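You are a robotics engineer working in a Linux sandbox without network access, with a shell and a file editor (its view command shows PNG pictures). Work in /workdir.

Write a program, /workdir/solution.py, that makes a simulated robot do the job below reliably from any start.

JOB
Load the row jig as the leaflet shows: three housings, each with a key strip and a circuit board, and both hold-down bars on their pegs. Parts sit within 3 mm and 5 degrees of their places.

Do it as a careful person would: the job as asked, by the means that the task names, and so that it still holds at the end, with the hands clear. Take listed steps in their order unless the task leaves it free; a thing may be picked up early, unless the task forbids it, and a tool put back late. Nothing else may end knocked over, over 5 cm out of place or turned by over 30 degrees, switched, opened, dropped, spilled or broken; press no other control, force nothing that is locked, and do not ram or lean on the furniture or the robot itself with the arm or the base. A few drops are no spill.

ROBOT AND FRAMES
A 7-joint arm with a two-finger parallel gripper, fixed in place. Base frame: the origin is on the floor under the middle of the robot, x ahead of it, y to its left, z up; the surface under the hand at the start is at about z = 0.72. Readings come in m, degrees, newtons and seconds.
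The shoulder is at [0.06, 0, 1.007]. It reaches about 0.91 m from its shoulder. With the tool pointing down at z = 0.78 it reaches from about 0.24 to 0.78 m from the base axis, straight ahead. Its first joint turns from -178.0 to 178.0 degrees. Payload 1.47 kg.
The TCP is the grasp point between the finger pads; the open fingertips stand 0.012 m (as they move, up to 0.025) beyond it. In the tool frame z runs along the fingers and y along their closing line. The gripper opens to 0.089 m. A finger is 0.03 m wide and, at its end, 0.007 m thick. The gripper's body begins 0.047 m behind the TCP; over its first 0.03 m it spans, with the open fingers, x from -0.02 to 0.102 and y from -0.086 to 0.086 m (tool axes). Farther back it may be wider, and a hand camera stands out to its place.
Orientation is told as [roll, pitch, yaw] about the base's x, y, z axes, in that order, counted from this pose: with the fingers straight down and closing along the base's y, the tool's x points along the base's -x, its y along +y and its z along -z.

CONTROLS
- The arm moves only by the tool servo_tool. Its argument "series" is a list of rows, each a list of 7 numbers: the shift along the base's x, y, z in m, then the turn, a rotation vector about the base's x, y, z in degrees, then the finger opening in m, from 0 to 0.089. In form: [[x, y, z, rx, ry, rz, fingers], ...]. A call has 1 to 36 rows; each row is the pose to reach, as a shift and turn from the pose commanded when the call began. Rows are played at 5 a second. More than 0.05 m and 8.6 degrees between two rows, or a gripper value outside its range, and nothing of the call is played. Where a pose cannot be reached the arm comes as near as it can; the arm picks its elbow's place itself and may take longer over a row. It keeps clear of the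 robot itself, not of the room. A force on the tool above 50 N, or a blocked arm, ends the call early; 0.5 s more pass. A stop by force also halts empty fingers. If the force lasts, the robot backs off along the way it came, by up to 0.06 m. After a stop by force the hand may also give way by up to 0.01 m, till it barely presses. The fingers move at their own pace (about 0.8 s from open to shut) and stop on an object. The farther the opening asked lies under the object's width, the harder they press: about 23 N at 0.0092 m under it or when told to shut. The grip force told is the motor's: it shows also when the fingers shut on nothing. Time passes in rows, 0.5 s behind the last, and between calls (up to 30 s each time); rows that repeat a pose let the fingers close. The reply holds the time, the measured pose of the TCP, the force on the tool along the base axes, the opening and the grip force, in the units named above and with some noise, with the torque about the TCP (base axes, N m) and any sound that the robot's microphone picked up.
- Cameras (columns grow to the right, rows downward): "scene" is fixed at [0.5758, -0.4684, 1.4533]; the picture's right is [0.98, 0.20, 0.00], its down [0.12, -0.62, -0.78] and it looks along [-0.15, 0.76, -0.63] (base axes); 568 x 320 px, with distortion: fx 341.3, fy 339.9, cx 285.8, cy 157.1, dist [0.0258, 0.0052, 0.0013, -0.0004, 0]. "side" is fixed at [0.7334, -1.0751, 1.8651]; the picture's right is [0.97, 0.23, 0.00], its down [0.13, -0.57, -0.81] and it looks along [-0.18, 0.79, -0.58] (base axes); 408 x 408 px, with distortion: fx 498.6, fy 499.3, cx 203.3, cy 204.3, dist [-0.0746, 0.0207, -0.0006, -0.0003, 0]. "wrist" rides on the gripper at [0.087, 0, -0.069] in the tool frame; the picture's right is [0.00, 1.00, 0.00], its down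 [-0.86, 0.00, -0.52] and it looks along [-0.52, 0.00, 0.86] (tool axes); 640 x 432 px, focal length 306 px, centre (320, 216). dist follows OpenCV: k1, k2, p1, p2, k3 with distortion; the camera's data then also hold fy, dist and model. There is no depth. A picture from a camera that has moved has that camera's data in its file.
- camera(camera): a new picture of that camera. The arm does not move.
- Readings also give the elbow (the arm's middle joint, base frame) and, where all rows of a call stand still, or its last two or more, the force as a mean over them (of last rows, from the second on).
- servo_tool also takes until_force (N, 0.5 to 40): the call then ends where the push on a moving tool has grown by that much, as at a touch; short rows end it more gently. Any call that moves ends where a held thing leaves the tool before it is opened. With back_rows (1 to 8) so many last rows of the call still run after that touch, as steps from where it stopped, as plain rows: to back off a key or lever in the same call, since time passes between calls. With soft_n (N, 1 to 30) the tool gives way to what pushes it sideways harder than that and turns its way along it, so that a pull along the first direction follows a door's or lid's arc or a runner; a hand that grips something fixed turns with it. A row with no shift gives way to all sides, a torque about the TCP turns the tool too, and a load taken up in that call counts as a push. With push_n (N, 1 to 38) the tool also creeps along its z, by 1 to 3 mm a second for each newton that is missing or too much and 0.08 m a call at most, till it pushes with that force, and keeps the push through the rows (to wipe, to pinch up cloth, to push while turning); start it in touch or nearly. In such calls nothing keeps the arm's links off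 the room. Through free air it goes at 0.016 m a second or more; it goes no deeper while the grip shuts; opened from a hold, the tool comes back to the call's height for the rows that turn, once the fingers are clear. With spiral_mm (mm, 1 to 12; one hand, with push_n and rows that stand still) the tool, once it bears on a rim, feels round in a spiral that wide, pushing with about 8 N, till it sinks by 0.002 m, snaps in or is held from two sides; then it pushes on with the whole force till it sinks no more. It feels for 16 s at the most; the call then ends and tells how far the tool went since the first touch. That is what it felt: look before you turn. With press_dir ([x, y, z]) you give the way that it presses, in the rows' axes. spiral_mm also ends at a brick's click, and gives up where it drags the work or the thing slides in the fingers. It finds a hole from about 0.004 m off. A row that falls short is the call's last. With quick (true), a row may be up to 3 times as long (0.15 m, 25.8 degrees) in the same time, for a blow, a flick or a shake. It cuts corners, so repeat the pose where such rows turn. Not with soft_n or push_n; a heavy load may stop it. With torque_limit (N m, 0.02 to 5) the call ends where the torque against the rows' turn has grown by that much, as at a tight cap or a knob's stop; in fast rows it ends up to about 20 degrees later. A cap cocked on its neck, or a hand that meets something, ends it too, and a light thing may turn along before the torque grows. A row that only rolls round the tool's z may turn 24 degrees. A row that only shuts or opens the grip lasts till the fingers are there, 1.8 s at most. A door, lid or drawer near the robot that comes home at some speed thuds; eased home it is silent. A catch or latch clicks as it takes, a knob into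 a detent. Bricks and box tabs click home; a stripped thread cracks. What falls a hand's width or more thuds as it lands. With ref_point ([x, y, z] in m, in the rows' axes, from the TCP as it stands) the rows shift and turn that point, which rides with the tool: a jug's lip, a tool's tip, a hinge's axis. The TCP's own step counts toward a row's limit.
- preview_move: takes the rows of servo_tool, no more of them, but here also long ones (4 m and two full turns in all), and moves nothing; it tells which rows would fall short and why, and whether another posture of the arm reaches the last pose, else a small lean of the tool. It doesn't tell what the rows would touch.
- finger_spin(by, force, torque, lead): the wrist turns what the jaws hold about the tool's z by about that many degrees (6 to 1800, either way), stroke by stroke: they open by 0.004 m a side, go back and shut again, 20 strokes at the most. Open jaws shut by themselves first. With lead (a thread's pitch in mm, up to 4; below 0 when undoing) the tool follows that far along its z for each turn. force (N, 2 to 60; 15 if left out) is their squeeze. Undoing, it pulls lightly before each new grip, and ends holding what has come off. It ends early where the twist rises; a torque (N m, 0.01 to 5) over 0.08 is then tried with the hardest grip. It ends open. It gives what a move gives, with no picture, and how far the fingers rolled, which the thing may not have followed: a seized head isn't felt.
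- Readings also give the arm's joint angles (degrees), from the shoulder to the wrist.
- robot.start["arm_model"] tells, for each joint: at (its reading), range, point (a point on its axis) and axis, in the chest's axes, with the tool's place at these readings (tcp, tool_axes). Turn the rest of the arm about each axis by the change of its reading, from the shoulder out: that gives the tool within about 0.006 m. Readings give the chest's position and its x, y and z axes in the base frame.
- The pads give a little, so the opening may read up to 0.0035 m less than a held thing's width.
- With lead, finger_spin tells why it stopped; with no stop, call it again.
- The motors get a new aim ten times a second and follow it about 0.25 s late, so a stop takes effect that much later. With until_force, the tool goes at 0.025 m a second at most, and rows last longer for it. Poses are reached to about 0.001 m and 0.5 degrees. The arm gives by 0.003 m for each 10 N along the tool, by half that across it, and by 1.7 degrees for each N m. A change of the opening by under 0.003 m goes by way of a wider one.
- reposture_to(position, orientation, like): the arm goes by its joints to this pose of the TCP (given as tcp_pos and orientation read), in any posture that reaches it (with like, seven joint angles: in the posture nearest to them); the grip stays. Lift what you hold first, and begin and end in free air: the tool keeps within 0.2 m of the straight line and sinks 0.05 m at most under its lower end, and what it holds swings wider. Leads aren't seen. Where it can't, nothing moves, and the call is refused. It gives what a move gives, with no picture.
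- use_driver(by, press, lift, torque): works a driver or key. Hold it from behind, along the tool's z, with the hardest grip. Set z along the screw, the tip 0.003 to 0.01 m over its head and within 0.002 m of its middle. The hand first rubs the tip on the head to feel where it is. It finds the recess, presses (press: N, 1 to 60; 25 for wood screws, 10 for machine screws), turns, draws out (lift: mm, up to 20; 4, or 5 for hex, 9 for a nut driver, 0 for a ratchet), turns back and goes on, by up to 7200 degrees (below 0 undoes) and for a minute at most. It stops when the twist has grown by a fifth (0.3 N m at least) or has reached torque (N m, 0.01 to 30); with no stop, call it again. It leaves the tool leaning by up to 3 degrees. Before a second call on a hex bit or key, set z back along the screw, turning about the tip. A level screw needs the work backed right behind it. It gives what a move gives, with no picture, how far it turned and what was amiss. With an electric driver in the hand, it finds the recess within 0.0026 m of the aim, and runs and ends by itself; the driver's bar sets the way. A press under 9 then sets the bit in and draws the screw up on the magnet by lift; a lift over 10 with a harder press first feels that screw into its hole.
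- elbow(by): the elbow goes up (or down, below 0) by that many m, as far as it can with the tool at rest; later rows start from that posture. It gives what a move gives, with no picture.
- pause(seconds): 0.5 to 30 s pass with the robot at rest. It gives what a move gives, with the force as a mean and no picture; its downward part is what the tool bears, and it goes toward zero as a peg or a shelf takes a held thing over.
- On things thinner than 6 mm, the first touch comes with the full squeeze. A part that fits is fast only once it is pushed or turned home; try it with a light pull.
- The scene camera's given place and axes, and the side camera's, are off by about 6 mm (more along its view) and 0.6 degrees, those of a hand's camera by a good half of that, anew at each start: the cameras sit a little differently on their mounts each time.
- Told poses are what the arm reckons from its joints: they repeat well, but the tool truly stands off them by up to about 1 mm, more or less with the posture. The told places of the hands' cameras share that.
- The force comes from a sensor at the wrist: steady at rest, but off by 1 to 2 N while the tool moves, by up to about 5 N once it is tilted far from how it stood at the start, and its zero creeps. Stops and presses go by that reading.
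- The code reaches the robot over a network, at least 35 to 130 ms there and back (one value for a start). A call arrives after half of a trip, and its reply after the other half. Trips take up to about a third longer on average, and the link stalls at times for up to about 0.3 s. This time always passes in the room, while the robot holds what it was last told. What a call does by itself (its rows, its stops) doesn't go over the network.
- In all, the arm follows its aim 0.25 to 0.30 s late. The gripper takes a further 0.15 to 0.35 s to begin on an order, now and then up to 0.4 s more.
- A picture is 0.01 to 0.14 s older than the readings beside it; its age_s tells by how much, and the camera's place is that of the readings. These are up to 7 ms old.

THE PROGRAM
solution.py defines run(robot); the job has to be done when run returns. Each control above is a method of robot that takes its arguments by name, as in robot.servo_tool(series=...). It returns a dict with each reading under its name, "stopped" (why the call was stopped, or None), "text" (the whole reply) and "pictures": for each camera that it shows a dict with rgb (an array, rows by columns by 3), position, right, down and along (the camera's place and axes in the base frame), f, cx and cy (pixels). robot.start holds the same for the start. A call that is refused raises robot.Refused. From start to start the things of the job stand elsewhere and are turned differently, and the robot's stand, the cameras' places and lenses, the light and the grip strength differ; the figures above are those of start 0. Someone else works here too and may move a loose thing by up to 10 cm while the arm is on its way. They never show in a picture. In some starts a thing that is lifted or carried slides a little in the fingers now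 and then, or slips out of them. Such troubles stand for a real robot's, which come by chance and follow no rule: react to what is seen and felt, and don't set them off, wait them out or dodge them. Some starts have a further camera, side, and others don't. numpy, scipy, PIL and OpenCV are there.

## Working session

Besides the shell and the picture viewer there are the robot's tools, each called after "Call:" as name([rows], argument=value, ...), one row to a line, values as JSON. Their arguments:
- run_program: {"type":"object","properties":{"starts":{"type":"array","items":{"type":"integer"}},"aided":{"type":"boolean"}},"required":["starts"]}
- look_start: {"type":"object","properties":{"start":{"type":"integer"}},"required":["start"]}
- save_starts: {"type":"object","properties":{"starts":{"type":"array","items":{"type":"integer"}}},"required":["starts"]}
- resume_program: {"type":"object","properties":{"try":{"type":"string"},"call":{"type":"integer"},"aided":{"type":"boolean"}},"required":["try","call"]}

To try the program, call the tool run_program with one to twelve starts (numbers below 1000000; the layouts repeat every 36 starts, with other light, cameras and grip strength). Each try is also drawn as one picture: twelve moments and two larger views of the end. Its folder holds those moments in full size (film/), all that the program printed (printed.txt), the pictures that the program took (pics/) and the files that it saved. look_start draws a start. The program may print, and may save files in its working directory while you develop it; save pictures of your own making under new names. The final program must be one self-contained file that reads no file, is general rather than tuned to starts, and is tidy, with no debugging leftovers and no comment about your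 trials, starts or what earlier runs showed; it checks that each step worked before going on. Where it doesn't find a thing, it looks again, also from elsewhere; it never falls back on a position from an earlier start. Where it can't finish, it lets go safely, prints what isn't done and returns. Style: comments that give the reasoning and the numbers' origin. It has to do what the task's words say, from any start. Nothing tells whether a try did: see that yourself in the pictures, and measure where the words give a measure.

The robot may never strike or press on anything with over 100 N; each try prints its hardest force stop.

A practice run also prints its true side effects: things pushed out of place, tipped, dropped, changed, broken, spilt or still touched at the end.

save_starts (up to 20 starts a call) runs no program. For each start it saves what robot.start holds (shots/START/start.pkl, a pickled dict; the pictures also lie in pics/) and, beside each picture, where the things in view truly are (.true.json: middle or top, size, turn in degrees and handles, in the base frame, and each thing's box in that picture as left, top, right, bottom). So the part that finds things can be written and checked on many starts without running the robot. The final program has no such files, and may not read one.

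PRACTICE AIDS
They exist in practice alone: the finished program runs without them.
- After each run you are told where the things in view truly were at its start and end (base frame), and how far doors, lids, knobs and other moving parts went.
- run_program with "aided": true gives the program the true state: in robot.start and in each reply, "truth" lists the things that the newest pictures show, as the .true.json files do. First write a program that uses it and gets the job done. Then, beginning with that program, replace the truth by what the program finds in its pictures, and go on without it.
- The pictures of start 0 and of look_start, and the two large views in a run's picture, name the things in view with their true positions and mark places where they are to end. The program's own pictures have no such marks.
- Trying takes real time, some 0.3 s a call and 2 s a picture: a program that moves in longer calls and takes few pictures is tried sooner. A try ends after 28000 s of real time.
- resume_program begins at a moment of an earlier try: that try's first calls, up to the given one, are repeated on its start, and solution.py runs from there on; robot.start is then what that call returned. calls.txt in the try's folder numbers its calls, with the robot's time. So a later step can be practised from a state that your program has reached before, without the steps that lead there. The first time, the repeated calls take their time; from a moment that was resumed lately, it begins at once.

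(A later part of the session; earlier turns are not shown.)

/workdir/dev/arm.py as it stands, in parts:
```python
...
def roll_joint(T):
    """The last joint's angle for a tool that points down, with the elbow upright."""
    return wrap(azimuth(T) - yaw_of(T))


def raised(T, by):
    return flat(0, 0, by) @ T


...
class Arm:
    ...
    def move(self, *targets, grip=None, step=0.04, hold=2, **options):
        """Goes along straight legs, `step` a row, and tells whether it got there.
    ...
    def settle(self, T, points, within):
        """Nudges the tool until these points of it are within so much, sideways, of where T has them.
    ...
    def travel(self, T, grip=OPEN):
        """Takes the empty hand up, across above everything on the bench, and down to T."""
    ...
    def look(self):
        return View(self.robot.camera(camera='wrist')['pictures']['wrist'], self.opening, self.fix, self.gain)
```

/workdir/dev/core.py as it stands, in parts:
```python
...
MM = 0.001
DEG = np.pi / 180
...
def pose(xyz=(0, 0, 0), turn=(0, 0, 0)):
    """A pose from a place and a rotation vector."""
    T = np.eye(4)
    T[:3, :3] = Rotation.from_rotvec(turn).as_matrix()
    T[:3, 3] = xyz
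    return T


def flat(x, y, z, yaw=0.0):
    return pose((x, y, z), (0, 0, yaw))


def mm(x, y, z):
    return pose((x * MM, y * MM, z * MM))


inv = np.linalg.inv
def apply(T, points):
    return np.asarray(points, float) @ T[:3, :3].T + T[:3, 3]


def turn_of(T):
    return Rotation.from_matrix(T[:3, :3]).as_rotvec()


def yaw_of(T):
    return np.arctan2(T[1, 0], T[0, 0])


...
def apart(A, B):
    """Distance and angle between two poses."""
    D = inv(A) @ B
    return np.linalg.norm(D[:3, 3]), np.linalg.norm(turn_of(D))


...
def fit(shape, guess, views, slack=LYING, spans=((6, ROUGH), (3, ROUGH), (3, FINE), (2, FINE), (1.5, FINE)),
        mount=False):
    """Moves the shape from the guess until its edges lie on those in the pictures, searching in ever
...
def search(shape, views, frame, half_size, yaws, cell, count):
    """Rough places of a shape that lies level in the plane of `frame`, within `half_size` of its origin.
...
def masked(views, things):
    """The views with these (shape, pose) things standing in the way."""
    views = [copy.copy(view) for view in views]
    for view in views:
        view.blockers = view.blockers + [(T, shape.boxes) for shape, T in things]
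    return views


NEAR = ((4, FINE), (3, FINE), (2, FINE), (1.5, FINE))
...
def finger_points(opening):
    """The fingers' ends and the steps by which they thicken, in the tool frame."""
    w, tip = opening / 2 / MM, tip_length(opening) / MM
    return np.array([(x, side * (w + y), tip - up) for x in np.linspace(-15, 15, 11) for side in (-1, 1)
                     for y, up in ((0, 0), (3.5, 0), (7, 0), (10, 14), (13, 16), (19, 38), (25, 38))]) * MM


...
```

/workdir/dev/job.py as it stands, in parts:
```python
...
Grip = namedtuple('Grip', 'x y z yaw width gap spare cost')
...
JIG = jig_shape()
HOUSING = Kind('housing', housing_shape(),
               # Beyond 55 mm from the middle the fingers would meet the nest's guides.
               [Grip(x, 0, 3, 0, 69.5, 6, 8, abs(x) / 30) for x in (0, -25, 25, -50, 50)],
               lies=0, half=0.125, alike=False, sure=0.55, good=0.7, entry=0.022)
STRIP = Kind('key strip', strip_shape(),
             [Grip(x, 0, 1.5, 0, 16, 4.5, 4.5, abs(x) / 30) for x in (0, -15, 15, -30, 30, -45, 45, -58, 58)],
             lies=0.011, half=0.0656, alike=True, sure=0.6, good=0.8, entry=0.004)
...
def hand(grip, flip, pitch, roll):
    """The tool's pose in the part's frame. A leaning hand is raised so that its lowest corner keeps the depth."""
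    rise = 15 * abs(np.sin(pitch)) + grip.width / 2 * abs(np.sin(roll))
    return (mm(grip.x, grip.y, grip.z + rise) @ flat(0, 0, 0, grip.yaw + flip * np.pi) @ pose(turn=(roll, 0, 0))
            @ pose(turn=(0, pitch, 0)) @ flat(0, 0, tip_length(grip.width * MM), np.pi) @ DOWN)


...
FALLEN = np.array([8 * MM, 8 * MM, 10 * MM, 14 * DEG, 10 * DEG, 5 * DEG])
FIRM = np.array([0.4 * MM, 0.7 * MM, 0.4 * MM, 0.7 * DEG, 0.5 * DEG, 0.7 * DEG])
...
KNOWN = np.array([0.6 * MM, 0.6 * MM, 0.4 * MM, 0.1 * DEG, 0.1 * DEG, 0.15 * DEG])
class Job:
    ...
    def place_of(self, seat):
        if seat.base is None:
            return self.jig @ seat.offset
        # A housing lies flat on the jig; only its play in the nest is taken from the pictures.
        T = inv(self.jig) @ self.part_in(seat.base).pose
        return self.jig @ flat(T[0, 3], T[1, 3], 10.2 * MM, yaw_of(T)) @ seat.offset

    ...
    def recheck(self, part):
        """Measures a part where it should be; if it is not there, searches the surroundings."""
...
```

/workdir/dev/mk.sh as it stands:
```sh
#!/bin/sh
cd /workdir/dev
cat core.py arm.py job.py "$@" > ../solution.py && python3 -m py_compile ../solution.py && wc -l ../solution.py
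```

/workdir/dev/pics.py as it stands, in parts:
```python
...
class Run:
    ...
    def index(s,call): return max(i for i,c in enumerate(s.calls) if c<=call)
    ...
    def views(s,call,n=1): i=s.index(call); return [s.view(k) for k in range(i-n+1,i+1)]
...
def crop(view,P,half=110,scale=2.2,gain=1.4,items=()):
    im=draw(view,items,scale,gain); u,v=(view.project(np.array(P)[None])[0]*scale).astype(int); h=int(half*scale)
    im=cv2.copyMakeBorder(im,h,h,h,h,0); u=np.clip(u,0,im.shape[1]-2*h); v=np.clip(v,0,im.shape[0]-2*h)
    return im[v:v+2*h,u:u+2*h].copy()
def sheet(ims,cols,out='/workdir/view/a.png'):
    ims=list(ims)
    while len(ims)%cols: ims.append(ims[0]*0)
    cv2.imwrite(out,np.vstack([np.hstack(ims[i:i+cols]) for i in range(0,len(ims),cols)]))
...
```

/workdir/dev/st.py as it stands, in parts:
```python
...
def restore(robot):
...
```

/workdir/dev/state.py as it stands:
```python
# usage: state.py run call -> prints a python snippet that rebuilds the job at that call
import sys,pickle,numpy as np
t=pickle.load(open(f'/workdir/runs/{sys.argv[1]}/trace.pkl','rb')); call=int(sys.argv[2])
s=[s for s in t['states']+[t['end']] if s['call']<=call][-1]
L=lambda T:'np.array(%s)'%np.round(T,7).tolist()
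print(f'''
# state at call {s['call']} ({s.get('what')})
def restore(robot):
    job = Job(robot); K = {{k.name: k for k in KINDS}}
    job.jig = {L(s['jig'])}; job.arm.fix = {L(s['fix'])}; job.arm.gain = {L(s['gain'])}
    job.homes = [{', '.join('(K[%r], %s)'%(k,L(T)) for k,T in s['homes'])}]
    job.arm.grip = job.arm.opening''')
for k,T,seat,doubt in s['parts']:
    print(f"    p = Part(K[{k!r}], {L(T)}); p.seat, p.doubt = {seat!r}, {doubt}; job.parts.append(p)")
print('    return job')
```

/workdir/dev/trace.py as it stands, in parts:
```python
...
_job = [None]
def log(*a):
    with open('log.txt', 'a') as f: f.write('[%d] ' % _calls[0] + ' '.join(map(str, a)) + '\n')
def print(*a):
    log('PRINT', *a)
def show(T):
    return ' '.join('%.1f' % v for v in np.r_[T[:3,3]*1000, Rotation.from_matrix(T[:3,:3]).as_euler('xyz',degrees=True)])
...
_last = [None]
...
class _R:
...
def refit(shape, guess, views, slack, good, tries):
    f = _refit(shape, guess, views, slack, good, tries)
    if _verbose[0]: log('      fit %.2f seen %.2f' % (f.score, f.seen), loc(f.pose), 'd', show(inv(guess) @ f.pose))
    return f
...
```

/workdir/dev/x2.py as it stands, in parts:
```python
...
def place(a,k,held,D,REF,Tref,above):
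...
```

```bash
cd /workdir; sed -n '/FILL front key/,$p' runs/018_start8/log.txt | cut -c1-150 | head -50; ls runs/018_start8 runs/018_start8/film; cat runs/018_start5/calls.txt | sed -n 150,165p | cut -c1-300
```

```text
[119] FILL front key strip t 190.5
[119]   grip (255.0 105.3 10.9 2.7 0.0 2.1) (0, 0, 1.5, 0, 16) 0.0 0.0 26.5 0.0 -0.0 180.0 short 0.0 stretch 0.848
[121]       fit 0.93 seen 1.00 (254.4 105.6 11.1 2.7 0.0 1.9) d -0.5 0.4 0.2 -0.0 -0.0 -0.2
[126]     watch True (255.0 105.7 31.6 2.5 0.0 2.1) slide -0.0 0.1 0.0 -0.1 -0.4 -0.2 g 0.016 J3,7 [-13.6, 46.9]
[128]     watch True (0.6 -67.7 44.3 -0.2 -0.1 0.1) slide 0.1 -0.0 0.1 -0.1 -0.1 0.1 g 0.016 J3,7 [-8.4, 76.6]
[131]     watch True (1.3 -68.3 34.1 0.2 0.0 0.1) slide 0.1 0.0 0.1 -0.1 -0.0 -0.0 g 0.016 J3,7 [-8.3, 75.3]
[133]     watch True (1.4 -67.6 29.5 -0.4 -0.2 -0.4) slide 0.1 -0.1 0.0 -0.1 -0.1 0.1 g 0.016 J3,7 [-8.2, 76.3]
[133]   put True 0.8 0.1 15.8 -0.4 -0.2 -0.3
[135]   recheck key strip (0.6 -67.7 13.7 0.0 0.0 -0.0)
[142]       fit 0.97 seen 3.00 (1.1 -67.2 13.4 1.3 -0.1 -0.4) d 0.5 0.5 -0.3 1.3 -0.1 -0.3
[142] DONE front key strip True 0.5 0.5 -0.3 1.3 -0.1 -0.3
[142] FILL middle key strip t 223.1
[142]   grip (256.1 139.1 11.2 3.5 0.2 0.9) (0, 0, 1.5, 0, 16) 0.0 0.0 26.5 0.0 -0.0 180.0 short 0.0 stretch 0.889
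[144]       fit 0.96 seen 1.00 (255.8 139.1 11.2 3.5 0.1 0.8) d -0.4 0.0 -0.0 0.0 -0.0 -0.0
[149]     watch True (256.0 139.2 30.9 3.5 0.1 0.4) slide -0.2 0.1 0.1 -0.2 -0.1 -0.1 g 0.016 J3,7 [3.3, 59.0]
[151]     watch True (1.0 19.7 44.9 -0.4 -0.3 0.2) slide 0.0 -0.0 0.1 -0.1 -0.1 0.1 g 0.016 J3,7 [8.0, 83.1]
[153]     watch True (0.5 20.0 33.6 -0.2 -0.1 0.1) slide 0.1 0.1 0.1 -0.2 -0.0 -0.1 g 0.016 J3,7 [7.9, 83.0]
[155]     watch True (0.5 20.0 28.5 0.2 0.1 -0.3) slide 0.0 -0.0 0.0 -0.1 -0.0 0.0 g 0.016 J3,7 [7.9, 83.1]
[155]   put True 0.4 -0.4 14.8 0.2 0.1 -0.3
[157]   recheck key strip (0.1 20.4 13.7 0.0 0.0 0.0)
[164]       fit 0.97 seen 3.00 (1.1 21.2 13.5 1.2 -0.3 0.4) d 1.0 0.8 -0.2 1.2 -0.3 0.4
[164] DONE middle key strip True 1.0 0.8 -0.2 1.2 -0.3 0.4
[164] FILL back key strip t 253.8
[164]   grip (257.3 172.6 11.3 1.7 0.0 1.7) (0, 0, 1.5, 0, 16) 0.0 0.0 26.5 0.0 -0.0 180.0 short 0.0 stretch 0.946
[166]       fit 0.95 seen 1.00 (257.0 172.4 11.3 1.7 -0.0 1.7) d -0.4 -0.2 -0.0 0.0 -0.1 0.0
[171]     watch True (257.1 172.5 32.2 1.3 -0.4 2.0) slide -0.2 0.1 0.2 -0.1 -0.2 -0.2 g 0.016 J3,7 [9.4, 62.8]
[173]     watch True (1.4 109.8 44.4 0.3 0.0 -0.1) slide 0.0 -0.0 0.1 -0.0 -0.1 0.0 g 0.016 J3,7 [14.5, 88.6]
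[175]     watch True (1.4 109.2 34.8 -0.2 -0.2 -0.1) slide 0.1 0.0 0.1 -0.1 -0.0 -0.0 g 0.016 J3,7 [14.0, 89.1]
[177]     watch True (1.2 109.4 29.6 0.2 0.0 -0.6) slide 0.0 0.0 0.0 -0.1 0.0 0.0 g 0.016 J3,7 [13.9, 89.4]
[177]   put True 0.6 -0.4 15.9 0.2 0.0 -0.5
[179]   recheck key strip (0.5 109.8 13.7 0.0 0.0 -0.1)
[186]       fit 0.98 seen 3.00 (0.9 109.7 13.1 2.5 -0.2 -0.4) d 0.4 -0.1 -0.6 2.5 -0.2 -0.3
[186] DONE back key strip True 0.4 -0.1 -0.6 2.5 -0.2 -0.3
[186] inspect
[192]       fit 0.99 seen 2.66 (1.0 -67.6 13.1 -0.7 0.1 -0.3) d -0.0 -0.5 -0.2 -2.0 0.2 0.0
[192]       fit 0.99 seen 3.00 (1.1 21.4 13.2 2.5 -0.2 0.4) d -0.0 0.2 -0.3 1.2 0.1 -0.0
[192]       fit 0.97 seen 2.54 (1.0 110.3 12.7 4.5 -0.2 -0.5) d 0.1 0.6 -0.4 2.0 -0.0 -0.1
[192] FILL back key strip t 291.3
[192]   recheck key strip (1.0 110.3 12.7 4.5 -0.2 -0.5)
[198]       fit 0.97 seen 3.00 (0.8 110.0 12.8 4.1 -0.1 -0.4) d -0.3 -0.3 0.1 -0.4 0.1 0.1
[198]   PRESS 0.2 0.2 -0.9 4.1 -0.1 -0.3
[200]     STOP stopped in row 13: the force on the tool changed by as much as was ask F [-0.4, -0.3, 0.7] g 0.0 J [23.3, 33.0, 14.7, 108.0, -12.6, 40.
[202]   recheck key strip (0.8 110.0 12.8 4.1 -0.1 -0.4)
[209]       fit 0.99 seen 3.00 (0.8 109.4 12.8 3.7 -0.3 -0.3) d 0.0 -0.6 0.0 -0.4 -0.2 0.1
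[209]   PRESS 0.2 -0.4 -0.9 3.7 -0.3 -0.2
[211]     STOP stopped in row 13: the force on the tool changed by as much as was ask F [-0.4, -0.2, 0.6] g 0.0 J [22.3, 33.0, 15.7, 108.2, -13.5, 40.
[213]   recheck key strip (0.8 109.4 12.8 3.7 -0.3 -0.3)
[220]       fit 0.97 seen 3.00 (0.8 110.3 12.8 3.8 -0.2 -0.2) d -0.0 0.9 -0.1 0.0 0.1 0.0
[220]   PRESS 0.2 0.5 -0.9 3.8 -0.2 -0.1
[224]     STOP stopped in row 12: the force on the tool changed by as much as was ask F [0.0, 0.0, 0.4] g 0.0 J [21.2, 33.4, 16.8, 107.9, -13.7, 40.8,
runs/018_start8:
calls.txt
film
film.png
log.txt
pics
printed.txt
solution.py
trace.pkl

runs/018_start8/film:
00_0s.png
01_36s.png
02_85s.png
03_112s.png
04_157s.png
05_223s.png
06_308s.png
07_424s.png
08_585s.png
09_688s.png
10_804s.png
11_923s.png
150 229.3 s servo_tool
151 231.4 s servo_tool
152 231.5 s camera
153 233.6 s servo_tool
154 233.7 s camera
155 235.8 s servo_tool
156 235.9 s camera
157 238.3 s servo_tool
158 241.1 s servo_tool
159 243.2 s servo_tool
160 260.1 s servo_tool
161 261.3 s servo_tool
162 262.4 s servo_tool
163 264.4 s servo_tool
164 264.6 s camera
165 266.6 s servo_tool
```

```bash
cd /workdir/dev; cat p1.py; python3 pics.py 018_start5:152:0,21 018_start5:154:0,21 018_start5:156:0,21 018_start5:145:0,21 018_start5:147:0,21 018_start5:188:0,21
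```

```text
def run(robot):
    robot=_R(robot); job=restore(robot); _job[0]=job; arm=job.arm
    seat=job.seats[4]; place=job.place_of(seat)@mm(0,0.8,0)
    part=job.nearest(STRIP,place); part.face(place)
    for k in range(3):
        D=inv(place)@part.pose
        log('rel',show(D))
        if D[2,3]<0.0015 and tilt_of(D)<0.08: break
        G=hand(Grip(0,0,0,0,0,0,0,0),0,0,0)
        top=apply(D,(0,0,8.7*MM))
        T=place@flat(top[0],min(top[1]+0.002,0.0025),top[2],yaw_of(D))@G
        arm.travel(raised(T,0.02),0); arm.settle(raised(T,0.02),finger_points(0),0.7*MM)
        arm.move(raised(T,-0.003),step=2*MM,until_force=2); log(show(inv(T)@arm.tool),_last[0]['contact_force'])
        start=arm.tool
        for d,F in (((0,0),10),((0,-6),10),((0,1.5),10),((0,-3),10),((0,1.5),10)):
            arm.move(flat(*(place[:3,:2]@np.array(d)*MM))@flat(0,0,arm.tool[2,3]-start[2,3])@start,step=0.8*MM,push_n=F,hold=3)
            v=arm.look(); f=refit(STRIP.shape,part.pose,[v],FALLEN,0.9,3); part.pose=f.pose
            log(d,F,show(inv(place)@arm.tool@inv(G)),_last[0]['contact_force'],arm.stopped,'strip %.2f'%f.score,show(inv(place)@f.pose))
        arm.move(raised(arm.tool,0.04))
        job.recheck(part); break
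    builtins.print(open('log.txt').read())
```

View /workdir/view/a.png

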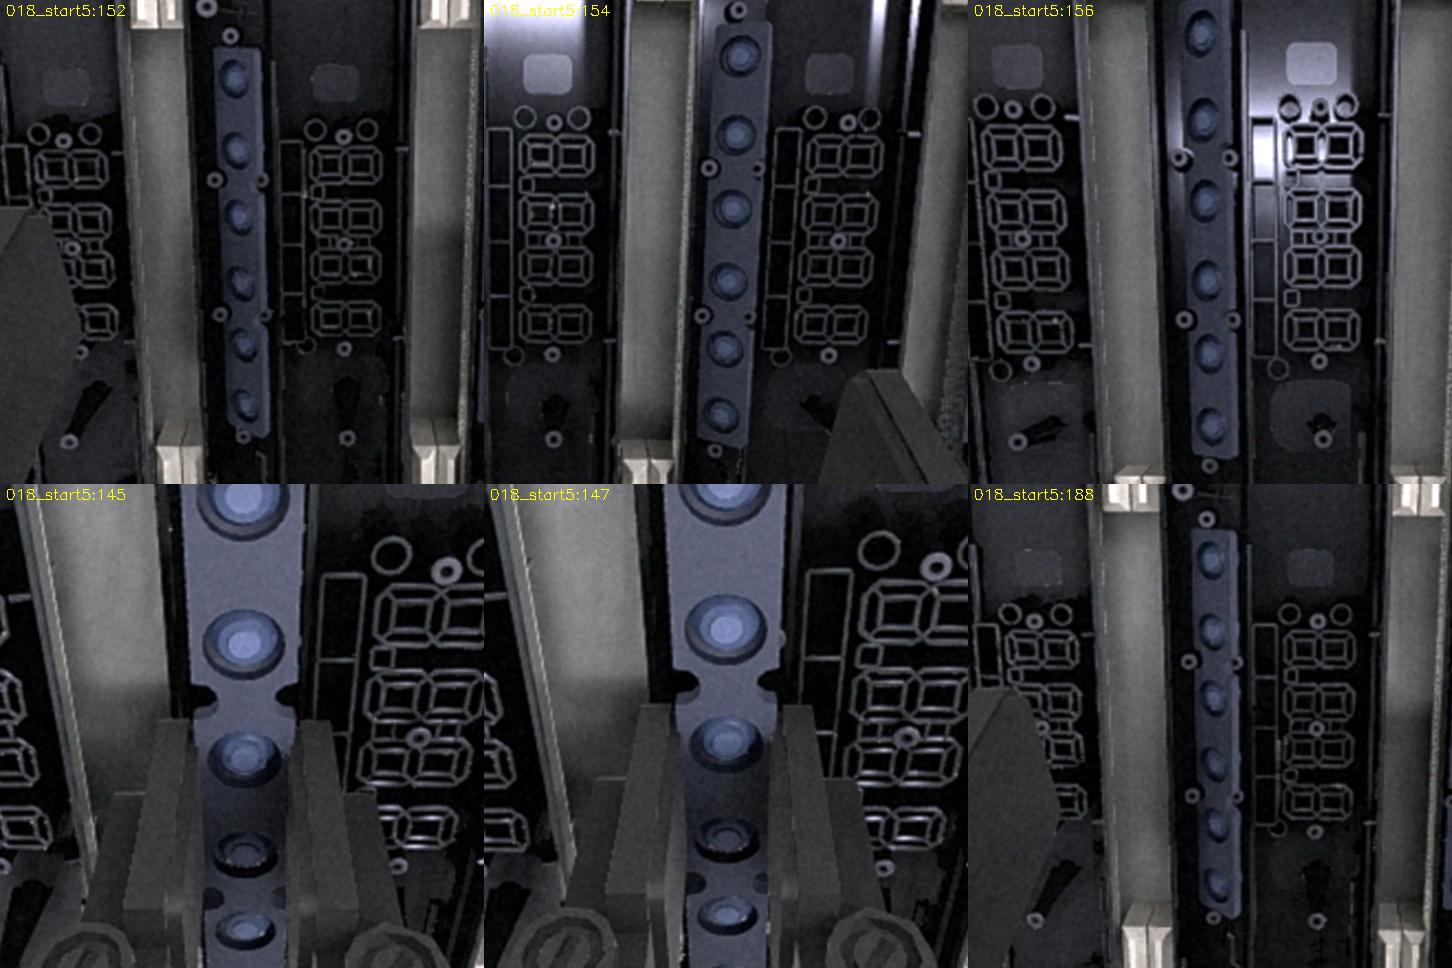

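```bash
cd /workdir/dev; python3 state.py 018_start5 156 > st.py; cat > p1.py <<'EOF'
def run(robot):
    robot=_R(robot); job=restore(robot); _job[0]=job; arm=job.arm
    seat=job.seats[4]; place=job.place_of(seat)
    part=min((p for p in job.parts if p.kind is STRIP and not p.seat), key=lambda p: apart(p.pose,place)[0])
    part.pose=place@mm(0.1,-1.9,2.8)@pose(turn=(-15.5*DEG,0,0))
    D=inv(place)@part.pose
    top=apply(D,(0,0,8.7*MM))
    G=min((hand(Grip(*[0]*8),f,0,0) for f in (0,1)),key=lambda G:abs(roll_joint(place@G)))
    T=place@flat(top[0],min(top[1],0.0025),top[2],yaw_of(D))@G
    arm.travel(raised(T,0.02),0); arm.settle(raised(T,0.02),finger_points(0),0.7*MM)
    arm.move(raised(T,-0.003),step=2*MM,until_force=2)
    def see(tag):
        v=arm.look(); f=refit(STRIP.shape,part.pose,[v],FALLEN,0.9,3); part.pose=f.pose
        D=inv(place)@f.pose
        log(tag,'tip',show(inv(place)@arm.tool@inv(G))[:16],_last[0]['contact_force'],'strip %.2f'%f.score,show(D),'top y %.1f'%(apply(D,(0,0,8.7*MM))[1]*1000))
        return D
    see('touch')
    for d,F in (((0,0),3),((0,-2),3),((0,-2),3),((0,-2),3),((0,2),3),((0,2),3),((0,2),3)):
        arm.move(flat(*(place[:3,:2]@np.array(d)*MM))@arm.tool,step=0.8*MM,push_n=F,hold=3)
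        see((d,F))
    arm.move(raised(arm.tool,0.04))
    job.recheck(part)
    builtins.print(''.join(l for l in open('log.txt') if 'STOP' not in l))
EOF
./mk.sh trace.py st.py p1.py
```

```text
1259 ../solution.py
```

Call:
resume_program(try="018_start5", call=156)

```text
start 5: the program ran to its end; ended at 265 s after 26 calls; force stops 0; side effects: none; picture: runs/019_start5/film.png
truly, at the start (base frame, m): control panel housing middle [0.085, 0.438, 0.735], turned -50.0 degrees; rubber key strip middle [0.637, 0.172, 0.735], turned -47.0 degrees; display circuit board middle [0.482, 0.028, 0.738], turned -48.0 degrees; control panel housing middle [0.161, 0.52, 0.735], turned -48.0 degrees; rubber key strip middle [0.663, 0.193, 0.735], turned -48.0 degrees; display circuit board middle [0.539, 0.08, 0.738], turned -46.0 degrees; control panel housing middle [0.238, 0.607, 0.735], turned -36.0 degrees; rubber key strip middle [0.689, 0.215, 0.735], turned -47.0 degrees; display circuit board middle [0.597, 0.133, 0.738], turned -48.0 degrees; hold-down bar middle [0.652, 0.027, 0.735], turned -45.0 degrees; hold-down bar middle [0.757, -0.046, 0.735], turned 117.0 degrees; foam parts rest middle [0.576, 0.113, 0.727], turned -47.0 degrees
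truly, at the end (base frame, m): control panel housing middle [0.328, 0.229, 0.745], turned -45.0 degrees; rubber key strip middle [0.343, 0.243, 0.737], turned -45.0 degrees; display circuit board middle [0.482, 0.028, 0.738], turned -48.0 degrees; control panel housing middle [0.39, 0.291, 0.745], turned -45.0 degrees; rubber key strip middle [0.404, 0.304, 0.741], turned -45.0 degrees; display circuit board middle [0.539, 0.08, 0.738], turned -46.0 degrees; control panel housing middle [0.452, 0.353, 0.745], turned -45.0 degrees; rubber key strip middle [0.689, 0.215, 0.735], turned -47.0 degrees; display circuit board middle [0.597, 0.133, 0.738], turned -48.0 degrees; hold-down bar middle [0.652, 0.027, 0.735], turned -45.0 degrees; hold-down bar middle [0.757, -0.046, 0.735], turned 117.0 degrees; leaflet middle [0.537, 0.555, 0.853], turned -44.0 degrees; foam parts rest middle [0.576, 0.113, 0.727], turned -47.0 degrees
truly, parts that move: mailer left inner wall turns from 90 (shut) to 0 (open) degrees: 0 at the start, 0 to 0 on the way, 0 at the end
[4] touch tip -0.2 1.0 14.2 -0 [0.2, 0.2, 0.2] strip 0.84 0.9 -2.6 4.6 -24.3 -0.6 0.0 top y 0.9
[6] ((0, 0), 3) tip -0.2 1.3 13.9 -0 [-0.3, 0.6, 3.3] strip 0.85 1.3 -2.8 4.9 -26.3 -1.0 0.0 top y 1.0
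[8] ((0, -2), 3) tip 0.2 -0.7 13.8 -0 [0.0, 1.0, 2.7] strip 0.98 1.4 -0.7 5.9 -5.1 -1.1 0.1 top y 0.1
[10] ((0, -2), 3) tip 0.2 -2.6 13.9 0. [1.4, 1.0, 3.6] strip 1.00 1.0 -1.6 5.8 -1.4 -0.7 -0.0 top y -1.4
[12] ((0, -2), 3) tip -0.1 -4.9 14.0 - [0.7, 1.7, 2.6] strip 0.99 1.6 -2.5 5.8 1.1 -1.6 -0.4 top y -2.7
[14] ((0, 2), 3) tip -0.1 -4.8 14.0 - [0.0, -0.4, 1.8] strip 0.98 1.6 -2.6 5.9 0.8 -1.6 -0.4 top y -2.7
[16] ((0, 2), 3) tip 0.3 -2.0 14.0 -0 [-0.7, -0.6, 2.4] strip 0.98 1.3 -0.6 5.8 -2.0 -1.1 -0.3 top y -0.3
[18] ((0, 2), 3) tip 0.4 1.4 14.2 -0. [-0.1, -0.6, 3.2] strip 0.80 0.9 -2.8 4.6 -25.1 -0.2 -0.2 top y 0.9
[19]   recheck key strip (0.8 17.7 18.3 -25.1 -0.2 -0.2)
[26]       fit 0.85 seen 3.00 (0.1 17.6 16.7 -24.1 -0.2 -0.2) d -0.7 0.6 -1.4 1.1 -0.0 0.1
```

```bash
cd /workdir/dev; grep -B1 -A4 -E "DONE .* housing|^.[0-9]+. inspect" ../runs/018_start5/log.txt | grep -E "DONE|fit|inspect" | cut -c1-120 | head -12; cat > t9.py <<'EOF'
from pics import *
r=Run('018_start5')
st=[s for s in r.t['states'] if s.get('seat')=='front key strip'][0]
H=[T for k,T,seat,d in st['parts'] if seat=='middle housing'][0]
print(show(inv(r.J)@H))
vs=r.views(110,3)
ims=[]
for v in vs:
    j=fit(JIG,r.J,[v],2*KNOWN,NEAR); h=fit(HOUSING.shape,H,[v],2*KNOWN,NEAR)
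    print(show(inv(r.J)@v.camera),'jig',show(inv(r.J)@j.pose),round(j.score,2),'hous',show(inv(j.pose)@h.pose),round(h.score,2))
    ims.append(crop(v,apply(H,(0,0,0.01)),half=75,scale=3.2,items=[(HOUSING.shape,h.pose)]))
sheet(ims,3)
EOF
python3 t9.py
```

```text
[44]       fit 0.81 seen 2.70 (0.0 -87.8 9.6 0.2 -0.0 -0.1) d 0.0 0.2 -0.6 0.2 -0.0 -0.1
[44] DONE front housing True 0.0 0.2 -0.6 0.2 -0.0 -0.1
[46]       fit 0.83 seen 0.89 (-324.1 1.1 0.3 -0.5 0.1 -2.5) d 0.1 0.6 0.2 0.1 -0.1 0.2
[71]       fit 0.86 seen 2.70 (-0.1 0.3 9.9 0.4 -0.1 0.1) d -0.1 0.3 -0.3 0.4 -0.1 0.1
[71] DONE middle housing True -0.1 0.3 -0.3 0.4 -0.1 0.1
[73]       fit 0.89 seen 0.89 (-330.5 118.0 0.3 0.4 -0.0 8.7) d 0.7 0.4 0.2 0.0 -0.1 0.3
[104]       fit 0.88 seen 2.70 (-0.6 88.6 9.8 0.4 -0.0 -0.0) d -0.6 0.6 -0.4 0.4 -0.0 -0.0
[104] DONE back housing True -0.6 0.6 -0.4 0.4 -0.0 -0.0
[104] inspect
[110]       fit 0.87 seen 2.63 (-0.3 -88.0 10.0 0.1 0.1 -0.2) d -0.4 -0.2 0.4 -0.2 0.1 -0.1
[110]       fit 0.84 seen 2.89 (-0.1 -0.7 9.8 0.5 -0.0 -0.0) d -0.0 -1.0 -0.1 0.1 0.1 -0.1
[110]       fit 0.89 seen 2.41 (-0.7 88.8 9.8 0.3 -0.0 0.0) d -0.1 0.2 0.1 -0.0 0.0 0.0
[-0.1 -0.7  9.8  0.5 -0.  -0. ]
[ 11.5 -28.3 258.9 169.8   0.2  90.1] jig [-0.2 -0.5  0.2  0.1 -0.   0. ] 0.86 hous [-0.2 -0.8  9.9  0.4 -0.  -0. ] 0.83
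[-43.6  51.1 260.1 169.8   0.2  90.1] jig [-0.   0.   0.1  0.1  0.   0. ] 0.86 hous [-0.1 -0.9  9.9  0.5 -0.   0. ] 0.9
[-98.4 -28.9 259.6 169.5  -0.1  90.5] jig [-0.4 -0.2  0.2  0.   0.1  0. ] 0.87 hous [-0.  -0.7  9.8  0.5 -0.1 -0. ] 0.77
```

View /workdir/view/a.png

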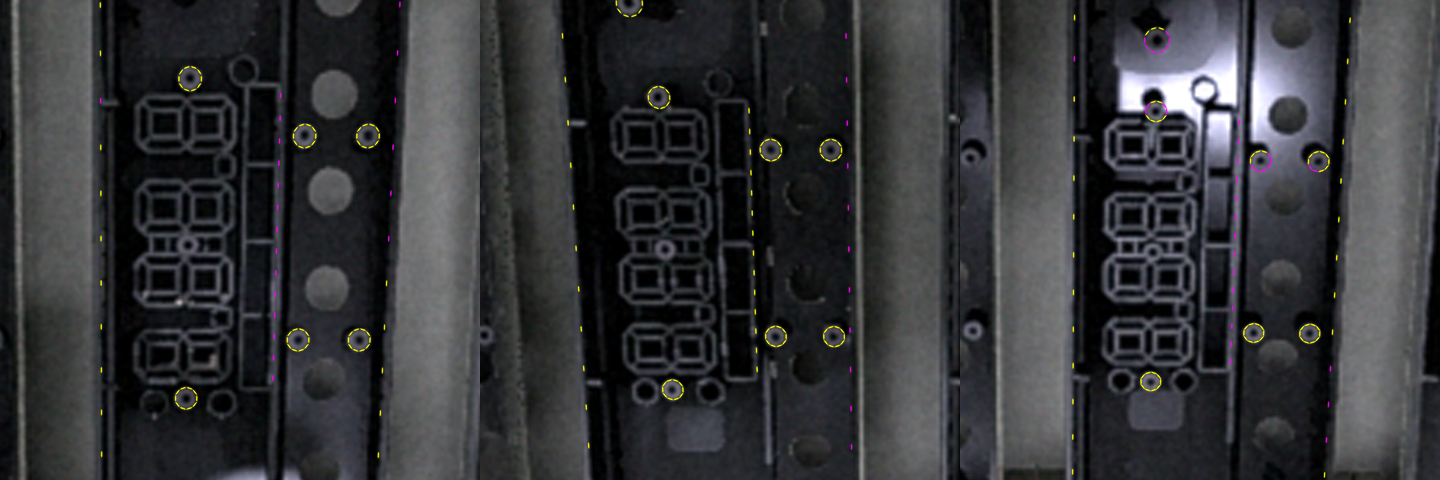

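```bash
cd /workdir/dev; cat > p1.py <<'EOF'
def run(robot):
    robot=_R(robot); job=restore(robot); _job[0]=job; arm=job.arm
    seat=job.seats[4]; place=job.place_of(seat)
    part=min((p for p in job.parts if p.kind is STRIP and not p.seat), key=lambda p: apart(p.pose,place)[0])
    part.pose=place@mm(0.1,-1.9,2.8)@pose(turn=(-15.5*DEG,0,0))
    D=inv(place)@part.pose
    top=apply(D,(0,0,8.7*MM))
    G=min((hand(Grip(*[0]*8),f,0,0) for f in (0,1)),key=lambda G:abs(roll_joint(place@G)))
    T=place@flat(top[0],min(top[1],0.0025),top[2],yaw_of(D))@G
    arm.travel(raised(T,0.02),0); arm.settle(raised(T,0.02),finger_points(0),0.7*MM)
    arm.move(raised(T,-0.003),step=2*MM,until_force=2)
    H=[place@inv(seat.offset)]
    def see(tag):
        v=arm.look(); f=refit(STRIP.shape,part.pose,[v],FALLEN,0.9,3); part.pose=f.pose
        h=fit(HOUSING.shape,H[0],masked([v],[(STRIP.shape,f.pose)]),KNOWN*(3,3,1,1,1,3),NEAR); H[0]=h.pose
        D=inv(h.pose@seat.offset)@f.pose
        log(tag,'tip',show(inv(place)@arm.tool@inv(G))[:14],'H %.2f'%h.score,show(inv(place)@h.pose@seat.offset)[:13],'strip %.2f'%f.score,show(D),'top y %.1f'%(apply(D,(0,0,8.7*MM))[1]*1000))
        return D
    D=see('touch')
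    for k in range(10):
        if D[2,3]<1.5*MM: break
        top=apply(D,(0,0,8.7*MM))
        roll=turn_of(D)[0]
        d=np.array([-D[0,3],-D[1,3] if abs(roll)<8*DEG else np.sign(roll)*2*MM])
        arm.move(flat(*(place[:3,:2]@d))@arm.tool@flat(0,0,0,yaw_of(D)),step=0.8*MM,push_n=3,hold=3)
        D=see((d*1000).round(1))
    arm.move(raised(arm.tool,0.04))
    job.recheck(part)
    builtins.print(''.join(l for l in open('log.txt') if 'STOP' not in l))
EOF
./mk.sh trace.py st.py p1.py
```

```text
1265 ../solution.py
```

Call:
resume_program(try="018_start5", call=156)

```text
start 5: the program ran to its end; ended at 270 s after 31 calls; force stops 0; side effects: none; picture: runs/020_start5/film.png
truly, at the start (base frame, m): control panel housing middle [0.085, 0.438, 0.735], turned -50.0 degrees; rubber key strip middle [0.637, 0.172, 0.735], turned -47.0 degrees; display circuit board middle [0.482, 0.028, 0.738], turned -48.0 degrees; control panel housing middle [0.161, 0.52, 0.735], turned -48.0 degrees; rubber key strip middle [0.663, 0.193, 0.735], turned -48.0 degrees; display circuit board middle [0.539, 0.08, 0.738], turned -46.0 degrees; control panel housing middle [0.238, 0.607, 0.735], turned -36.0 degrees; rubber key strip middle [0.689, 0.215, 0.735], turned -47.0 degrees; display circuit board middle [0.597, 0.133, 0.738], turned -48.0 degrees; hold-down bar middle [0.652, 0.027, 0.735], turned -45.0 degrees; hold-down bar middle [0.757, -0.046, 0.735], turned 117.0 degrees; foam parts rest middle [0.576, 0.113, 0.727], turned -47.0 degrees
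truly, at the end (base frame, m): control panel housing middle [0.328, 0.229, 0.745], turned -45.0 degrees; rubber key strip middle [0.343, 0.243, 0.737], turned -45.0 degrees; display circuit board middle [0.482, 0.028, 0.738], turned -48.0 degrees; control panel housing middle [0.389, 0.291, 0.745], turned -45.0 degrees; rubber key strip middle [0.403, 0.306, 0.74], turned -45.0 degrees; display circuit board middle [0.539, 0.08, 0.738], turned -46.0 degrees; control panel housing middle [0.452, 0.353, 0.745], turned -45.0 degrees; rubber key strip middle [0.689, 0.215, 0.735], turned -47.0 degrees; display circuit board middle [0.597, 0.133, 0.738], turned -48.0 degrees; hold-down bar middle [0.652, 0.027, 0.735], turned -45.0 degrees; hold-down bar middle [0.757, -0.046, 0.735], turned 117.0 degrees; leaflet middle [0.537, 0.555, 0.853], turned -44.0 degrees; foam parts rest middle [0.576, 0.113, 0.727], turned -47.0 degrees
[3] touch tip 0.0 0.9 14.7 - H 0.74 0.7 1.7 -0.0  strip 0.84 0.3 -4.3 5.0 -24.2 -0.7 -0.1 top y -0.7
[5] [-0.3 -2. ] tip -0.5 -0.9 14.0 H 0.75 0.3 1.8 0.0 0 strip 0.97 0.5 -2.1 6.1 -5.5 -1.3 0.1 top y -1.3
[7] [-0.5  2.1] tip -0.5 1.2 14.3  H 0.76 0.4 1.8 -0.1  strip 0.78 -0.0 -3.9 4.3 -23.7 -0.6 -0.1 top y -0.4
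[9] [ 0. -2.] tip -0.9 -0.4 13.5 H 0.78 0.2 1.7 -0.1  strip 1.00 0.4 -1.3 4.7 -10.2 -1.8 -0.0 top y 0.2
[11] [-0.4 -2. ] tip -1.1 -2.7 13.3 H 0.78 0.0 1.1 -0.1  strip 1.00 0.3 -1.3 5.2 -4.9 -1.4 -0.1 top y -0.6
[13] [-0.3  1.3] tip -1.2 -2.1 13.3 H 0.83 0.0 1.3 -0.1  strip 1.00 0.2 -1.1 4.9 -5.6 -1.5 -0.1 top y -0.3
[15] [-0.2  1.1] tip -1.7 -0.3 13.6 H 0.79 -0.4 1.4 -0.1 strip 0.98 0.3 -1.2 4.2 -14.0 -1.8 -0.0 top y 0.9
[17] [-0.3 -2. ] tip -2.3 -2.7 13.5 H 0.74 -0.6 1.4 -0.3 strip 0.99 0.1 -1.4 5.3 -4.0 -1.6 0.0 top y -0.8
[19] [-0.1  1.4] tip -2.5 -1.4 13.6 H 0.79 -0.5 1.6 -0.2 strip 0.99 0.1 -1.0 4.6 -7.8 -2.0 -0.1 top y 0.2
[21] [-0.1  1. ] tip -2.5 -0.4 13.6 H 0.80 -0.7 1.6 -0.2 strip 0.96 0.1 -1.0 4.3 -12.5 -1.7 -0.1 top y 0.9
[23] [-0.1 -2. ] tip -2.6 -1.8 13.5 H 0.79 -0.8 1.3 -0.2 strip 1.00 -0.1 -1.0 4.9 -6.4 -1.4 0.0 top y -0.0
[24]   recheck key strip (-0.9 20.7 18.4 -6.4 -1.5 -0.0)
[31]       fit 0.89 seen 3.00 (-1.9 20.1 15.9 -15.2 -0.0 0.1) d -1.1 -0.3 -2.5 -8.8 1.4 0.3
```

```bash
cd /workdir/dev; python3 - <<'EOF'
s=open('p1.py').read()
a=s.index("    for k in range(10):"); b=s.index("    arm.move(raised(arm.tool,0.04))")
s=s[:a]+'''    for k in range(8):
        if D[2,3]<1.5*MM: break
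        roll=turn_of(D)[0]
        at=lambda x,y: flat(*(place[:3,:2]@(x,y)))@arm.tool
        if abs(roll)>8*DEG:
            arm.move(at(0,np.sign(roll)*2.5*MM),step=0.8*MM,push_n=3,hold=3); tag='level'
        else:
            x,y=-D[0,3],-D[1,3]; y+=np.sign(y)*0.7*MM
            arm.move(*[at(x+(-1)**i*2.5*MM,y*(i+1)/6) for i in range(6)],at(x,y),step=1.5*MM,push_n=3,hold=3); tag='zig %.1f %.1f'%(x*1000,y*1000)
        D=see(tag)
'''+s[b:]
open('p1.py','w').write(s)
EOF
./mk.sh trace.py st.py p1.py
```

```text
1268 ../solution.py
```

Call:
resume_program(try="018_start5", call=156)

```text
start 5: the program ran to its end; ended at 284 s after 27 calls; force stops 0; side effects: none; picture: runs/021_start5/film.png
truly, at the start (base frame, m): control panel housing middle [0.085, 0.438, 0.735], turned -50.0 degrees; rubber key strip middle [0.637, 0.172, 0.735], turned -47.0 degrees; display circuit board middle [0.482, 0.028, 0.738], turned -48.0 degrees; control panel housing middle [0.161, 0.52, 0.735], turned -48.0 degrees; rubber key strip middle [0.663, 0.193, 0.735], turned -48.0 degrees; display circuit board middle [0.539, 0.08, 0.738], turned -46.0 degrees; control panel housing middle [0.238, 0.607, 0.735], turned -36.0 degrees; rubber key strip middle [0.689, 0.215, 0.735], turned -47.0 degrees; display circuit board middle [0.597, 0.133, 0.738], turned -48.0 degrees; hold-down bar middle [0.652, 0.027, 0.735], turned -45.0 degrees; hold-down bar middle [0.757, -0.046, 0.735], turned 117.0 degrees; foam parts rest middle [0.576, 0.113, 0.727], turned -47.0 degrees
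truly, at the end (base frame, m): control panel housing middle [0.328, 0.229, 0.745], turned -45.0 degrees; rubber key strip middle [0.343, 0.243, 0.737], turned -45.0 degrees; display circuit board middle [0.482, 0.028, 0.738], turned -48.0 degrees; control panel housing middle [0.39, 0.29, 0.745], turned -45.0 degrees; rubber key strip middle [0.405, 0.305, 0.737], turned -45.0 degrees; display circuit board middle [0.539, 0.08, 0.738], turned -46.0 degrees; control panel housing middle [0.452, 0.353, 0.745], turned -45.0 degrees; rubber key strip middle [0.689, 0.215, 0.735], turned -47.0 degrees; display circuit board middle [0.597, 0.133, 0.738], turned -48.0 degrees; hold-down bar middle [0.652, 0.027, 0.735], turned -45.0 degrees; hold-down bar middle [0.757, -0.046, 0.735], turned 117.0 degrees; leaflet middle [0.537, 0.555, 0.853], turned -44.0 degrees; foam parts rest middle [0.576, 0.113, 0.727], turned -47.0 degrees
[5] touch tip 0.4 0.4 14.6 - H 0.78 0.6 1.7 -0.0  strip 0.85 0.1 -4.2 4.7 -23.1 -0.4 0.0 top y -0.8
[7] level tip 0.2 -1.7 13.9  H 0.75 0.6 1.6 0.1 0 strip 0.96 0.4 -2.1 6.0 -6.1 -1.0 0.1 top y -1.2
[9] zig -0.4 2.8 tip -1.0 1.2 13.8  H 0.74 -0.2 1.6 -0.0 strip 0.86 0.4 -2.7 3.8 -20.5 -0.6 0.5 top y 0.4
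[11] level tip -0.0 -1.7 14.0 H 0.76 0.2 1.3 -0.1  strip 1.00 0.9 -2.4 4.5 -12.3 -1.7 -0.0 top y -0.5
[13] level tip 0.1 -4.3 13.5  H 0.72 0.1 0.2 -0.2  strip 0.99 0.9 -1.7 5.0 -6.7 -1.5 -0.1 top y -0.7
[15] zig -0.9 2.4 tip -2.3 -2.2 13.6 H 0.29 -0.2 0.5 -0.1 strip 1.00 0.5 0.1 4.7 -7.4 -1.9 -0.4 top y 1.3
[17] zig -0.5 -0.8 tip -2.8 -2.9 13.5 H 0.79 -0.7 1.7 -0.1 strip 0.99 0.8 -1.0 4.9 -4.8 -1.6 -0.1 top y -0.3
[19] zig -0.8 1.7 tip -3.4 -0.6 7.8  H 0.79 0.7 1.8 -0.1  strip 0.93 0.6 -0.0 -0.1 -0.5 -1.2 -0.1 top y 0.0
[20]   recheck key strip (1.3 22.2 13.4 -0.5 -1.2 -0.2)
[27]       fit 0.97 seen 3.00 (0.5 22.1 13.2 1.8 -0.3 -0.1) d -0.8 -0.1 -0.2 2.3 0.9 0.1
```

```bash
cd /workdir/dev; python3 - <<'EOF'
s=open('p1.py').read()
s=s.replace("T=place@flat(top[0],min(top[1],0.0025),top[2],yaw_of(D))@G","T=place@flat(top[0],min(top[1],0.0025)-0.003,top[2],yaw_of(D))@pose(turn=(12*DEG,0,0))@G")
a=s.index("    for k in range(8):"); b=s.index("    arm.move(raised(arm.tool,0.04))")
s=s[:a]+'''    for y in (0,-1.5,-1.5,-1.5,-1.5,1.5,1.5,1.5):
        if D[2,3]<1.5*MM: break
        at=lambda x,y: flat(*(place[:3,:2]@(x,y)))@arm.tool
        arm.move(at(0,y*MM),step=0.8*MM,push_n=3,hold=3)
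        D=see(y)
'''+s[b:]
open('p1.py','w').write(s)
EOF
./mk.sh trace.py st.py p1.py
```

```text
1263 ../solution.py
```

Call:
resume_program(try="018_start5", call=156)

```text
start 5: the program ran to its end; ended at 266 s after 28 calls; force stops 0; side effects: none; picture: runs/022_start5/film.png
truly, at the start (base frame, m): control panel housing middle [0.085, 0.438, 0.735], turned -50.0 degrees; rubber key strip middle [0.637, 0.172, 0.735], turned -47.0 degrees; display circuit board middle [0.482, 0.028, 0.738], turned -48.0 degrees; control panel housing middle [0.161, 0.52, 0.735], turned -48.0 degrees; rubber key strip middle [0.663, 0.193, 0.735], turned -48.0 degrees; display circuit board middle [0.539, 0.08, 0.738], turned -46.0 degrees; control panel housing middle [0.238, 0.607, 0.735], turned -36.0 degrees; rubber key strip middle [0.689, 0.215, 0.735], turned -47.0 degrees; display circuit board middle [0.597, 0.133, 0.738], turned -48.0 degrees; hold-down bar middle [0.652, 0.027, 0.735], turned -45.0 degrees; hold-down bar middle [0.757, -0.046, 0.735], turned 117.0 degrees; foam parts rest middle [0.576, 0.113, 0.727], turned -47.0 degrees
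truly, at the end (base frame, m): control panel housing middle [0.328, 0.229, 0.745], turned -45.0 degrees; rubber key strip middle [0.343, 0.243, 0.737], turned -45.0 degrees; display circuit board middle [0.482, 0.028, 0.738], turned -48.0 degrees; control panel housing middle [0.39, 0.29, 0.745], turned -45.0 degrees; rubber key strip middle [0.404, 0.305, 0.741], turned -45.0 degrees; display circuit board middle [0.539, 0.08, 0.738], turned -46.0 degrees; control panel housing middle [0.452, 0.353, 0.745], turned -45.0 degrees; rubber key strip middle [0.689, 0.215, 0.735], turned -47.0 degrees; display circuit board middle [0.597, 0.133, 0.738], turned -48.0 degrees; hold-down bar middle [0.652, 0.027, 0.735], turned -45.0 degrees; hold-down bar middle [0.757, -0.046, 0.735], turned 117.0 degrees; leaflet middle [0.537, 0.555, 0.853], turned -44.0 degrees; foam parts rest middle [0.576, 0.113, 0.727], turned -47.0 degrees
[4] touch tip 0.5 -2.3 16.6  H 0.80 0.5 1.5 -0.0  strip 0.83 0.3 -3.8 4.8 -19.2 -0.7 -0.2 top y -0.9
[6] 0 tip 0.6 -0.5 15.2  H 0.81 0.6 1.8 -0.1  strip 0.86 0.0 -2.5 3.8 -21.8 -0.4 -0.1 top y 0.8
[8] -1.5 tip 0.5 -3.3 14.5  H 0.81 0.5 1.7 -0.1  strip 0.97 0.6 -2.0 4.7 -8.1 -1.6 -0.5 top y -0.7
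[10] -1.5 tip 0.2 -4.4 14.3  H 0.81 0.5 1.2 -0.1  strip 0.98 0.8 -1.6 5.1 -3.5 -2.1 -0.5 top y -1.0
[12] -1.5 tip 0.3 -5.6 14.0  H 0.81 0.7 0.4 -0.2  strip 1.00 0.7 -1.3 5.1 -1.1 -2.0 -0.5 top y -1.2
[14] -1.5 tip 0.3 -7.4 13.6  H 0.88 0.8 0.3 -0.2  strip 0.99 0.7 -1.1 5.6 1.5 -1.7 -0.4 top y -1.3
[16] 1.5 tip -0.0 -6.7 13.9 H 0.79 0.3 0.7 -0.1  strip 1.00 0.6 -0.9 5.3 0.4 -1.7 -0.5 top y -0.9
[18] 1.5 tip -0.0 -5.2 14.0 H 0.82 0.4 0.8 -0.1  strip 0.90 0.5 -0.8 4.5 -5.4 -1.6 -0.4 top y -0.0
[20] 1.5 tip 0.1 -3.7 13.9  H 0.79 0.5 1.0 -0.0  strip 0.91 0.6 -1.0 4.1 -11.6 -1.8 -0.6 top y 0.7
[21]   recheck key strip (1.1 20.4 17.8 -11.6 -1.8 -0.7)
[28]       fit 0.95 seen 3.00 (-0.2 19.8 16.4 -13.7 0.1 0.0) d -1.3 -0.3 -1.4 -2.1 1.7 1.1
```

```bash
cd /workdir/dev; cat > t9.py <<'EOF'
from pics import *
import re
for name in ('018_start3','018_start5','018_start6','018_start8'):
    r=Run(name); L=open(r.d+'/log.txt').read().split('\n')
    for i,l in enumerate(L):
        if 'put True' in l and 'key strip' in L[i+1]:
            call=int(l[1:l.index(']')]); p=list(map(float,re.search(r'\((.*?)\)',L[i-1]).group(1).split()))
            S=r.J@pose(np.array(p[:3])*MM,Rotation.from_euler('xyz',p[3:],True).as_rotvec())
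            H=[T for k,T,seat,d in r.t['end']['parts'] if k=='housing']; H=min(H,key=lambda T:apart(T,S)[0])
            h=inv(r.J)@H; H=r.J@flat(h[0,3],h[1,3],10.2*MM,yaw_of(h))
            v=r.views(call)[0]
            s=fit(STRIP.shape,S,[v],FIRM,NEAR)
            h=fit(HOUSING.shape,H,masked([v],[(STRIP.shape,S)]),KNOWN*(3,3,1,1,1,3),NEAR)
            D=inv(h.pose@mm(0,21.2,3.5))@s.pose
            print(name[4:],call,'H %.2f %.2f'%(h.score,h.seen),show(inv(H)@h.pose)[[0,1,5]],'S %.2f'%s.score,show(D),'ends y',(apply(D,[(-.056,0,0),(.056,0,0)])[:,1]*1000).round(1),'->',L[i+2].split(' d ')[1])
EOF
python3 t9.py
```

```text
start3 124 H 0.68 0.38 [-0.2  0.4 -0. ] S 0.88 [ 0.3  0.2 16.1  0.1 -0.4  0.1] ends y [0.1 0.3] -> 0.3 0.0 -0.4 0.6 -0.3 0.1
start3 146 H 0.71 0.40 [-0.1  0.1 -0.1] S 0.92 [-0.8 -0.3 17.3  0.1 -0.1  0. ] ends y [-0.3 -0.3] -> -1.1 -0.6 5.8 -0.4 -0.1 -0.2Traceback (most recent call last):
  File "/workdir/dev/t9.py", line 15, in <module>
    print(name[4:],call,'H %.2f %.2f'%(h.score,h.seen),show(inv(H)@h.pose)[[0,1,5]],'S %.2f'%s.score,show(D),'ends y',(apply(D,[(-.056,0,0),(.056,0,0)])[:,1]*1000).round(1),'->',L[i+2].split(' d ')[1])
                                                                                                                                                                                  ~~~~~~~~~~~~~~~~~~~^^^
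IndexError: list index out of range
```

```bash
cd /workdir/dev; sed -i "s/L\[i+2\].split(' d ')\[1\]/[m for m in L[i+2:i+4] if ' d ' in m][0].split(' d ')[1]/" t9.py; python3 t9.py
```

```text
start3 124 H 0.68 0.38 [-0.2  0.4 -0. ] S 0.88 [ 0.3  0.2 16.1  0.1 -0.4  0.1] ends y [0.1 0.3] -> 0.3 0.0 -0.4 0.6 -0.3 0.1
start3 146 H 0.71 0.40 [-0.1  0.1 -0.1] S 0.92 [-0.8 -0.3 17.3  0.1 -0.1  0. ] ends y [-0.3 -0.3] -> -1.1 -0.6 5.8 -0.4 -0.1 -0.2
start3 181 H 0.66 0.38 [ 0.   0.2 -0.1] S 0.90 [-0.  -0.4 16.1  0.2 -0.3  0.2] ends y [-0.5 -0.2] -> -0.0 -0.2 -0.5 2.1 -0.3 0.1
start5 125 H 0.74 0.39 [-0.2  0.4 -0. ] S 0.89 [ 0.3  0.5 15.8  0.2 -0.3  0.3] ends y [0.2 0.8] -> 0.2 0.7 -0.6 0.8 -0.3 0.3
start5 147 H 0.69 0.38 [ 0.3  0.4 -0.1] S 0.89 [-0.1  0.2 16.  -0.1 -0.3  0.2] ends y [0.  0.5] -> 0.1 -1.9 2.8 -15.5 -0.2 0.1
start6 142 H 0.72 0.37 [-0. -0. -0.] S 0.91 [-0.3 -0.9 17.2  0.  -0.1  0.3] ends y [-1.3 -0.6] -> -0.4 -0.4 -0.5 -0.3 -0.3 0.3
start6 164 H 0.73 0.38 [-0.2  0.3 -0. ] S 0.93 [ 0.1 -0.3 15.5  0.  -0.1  0.1] ends y [-0.4 -0.2] -> -0.3 -2.6 3.2 -20.6 -0.3 0.1
start8 133 H 0.70 0.38 [ 0.2  0.3 -0.1] S 0.93 [ 0.6 -0.2 15.8 -0.5 -0.3 -0.2] ends y [ 0.  -0.4] -> 0.5 0.5 -0.3 1.3 -0.1 -0.3
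start8 155 H 0.68 0.38 [ 0.2 -0.1 -0.1] S 0.94 [ 0.2 -0.4 14.8  0.1  0.1 -0.3] ends y [-0.1 -0.6] -> 1.0 0.8 -0.2 1.2 -0.3 0.4
start8 177 H 0.71 0.38 [-0.1 -0.4 -0.1] S 0.95 [ 0.7 -0.  16.   0.1  0.  -0.4] ends y [ 0.3 -0.4] -> 0.4 -0.1 -0.6 2.5 -0.2 -0.3
```

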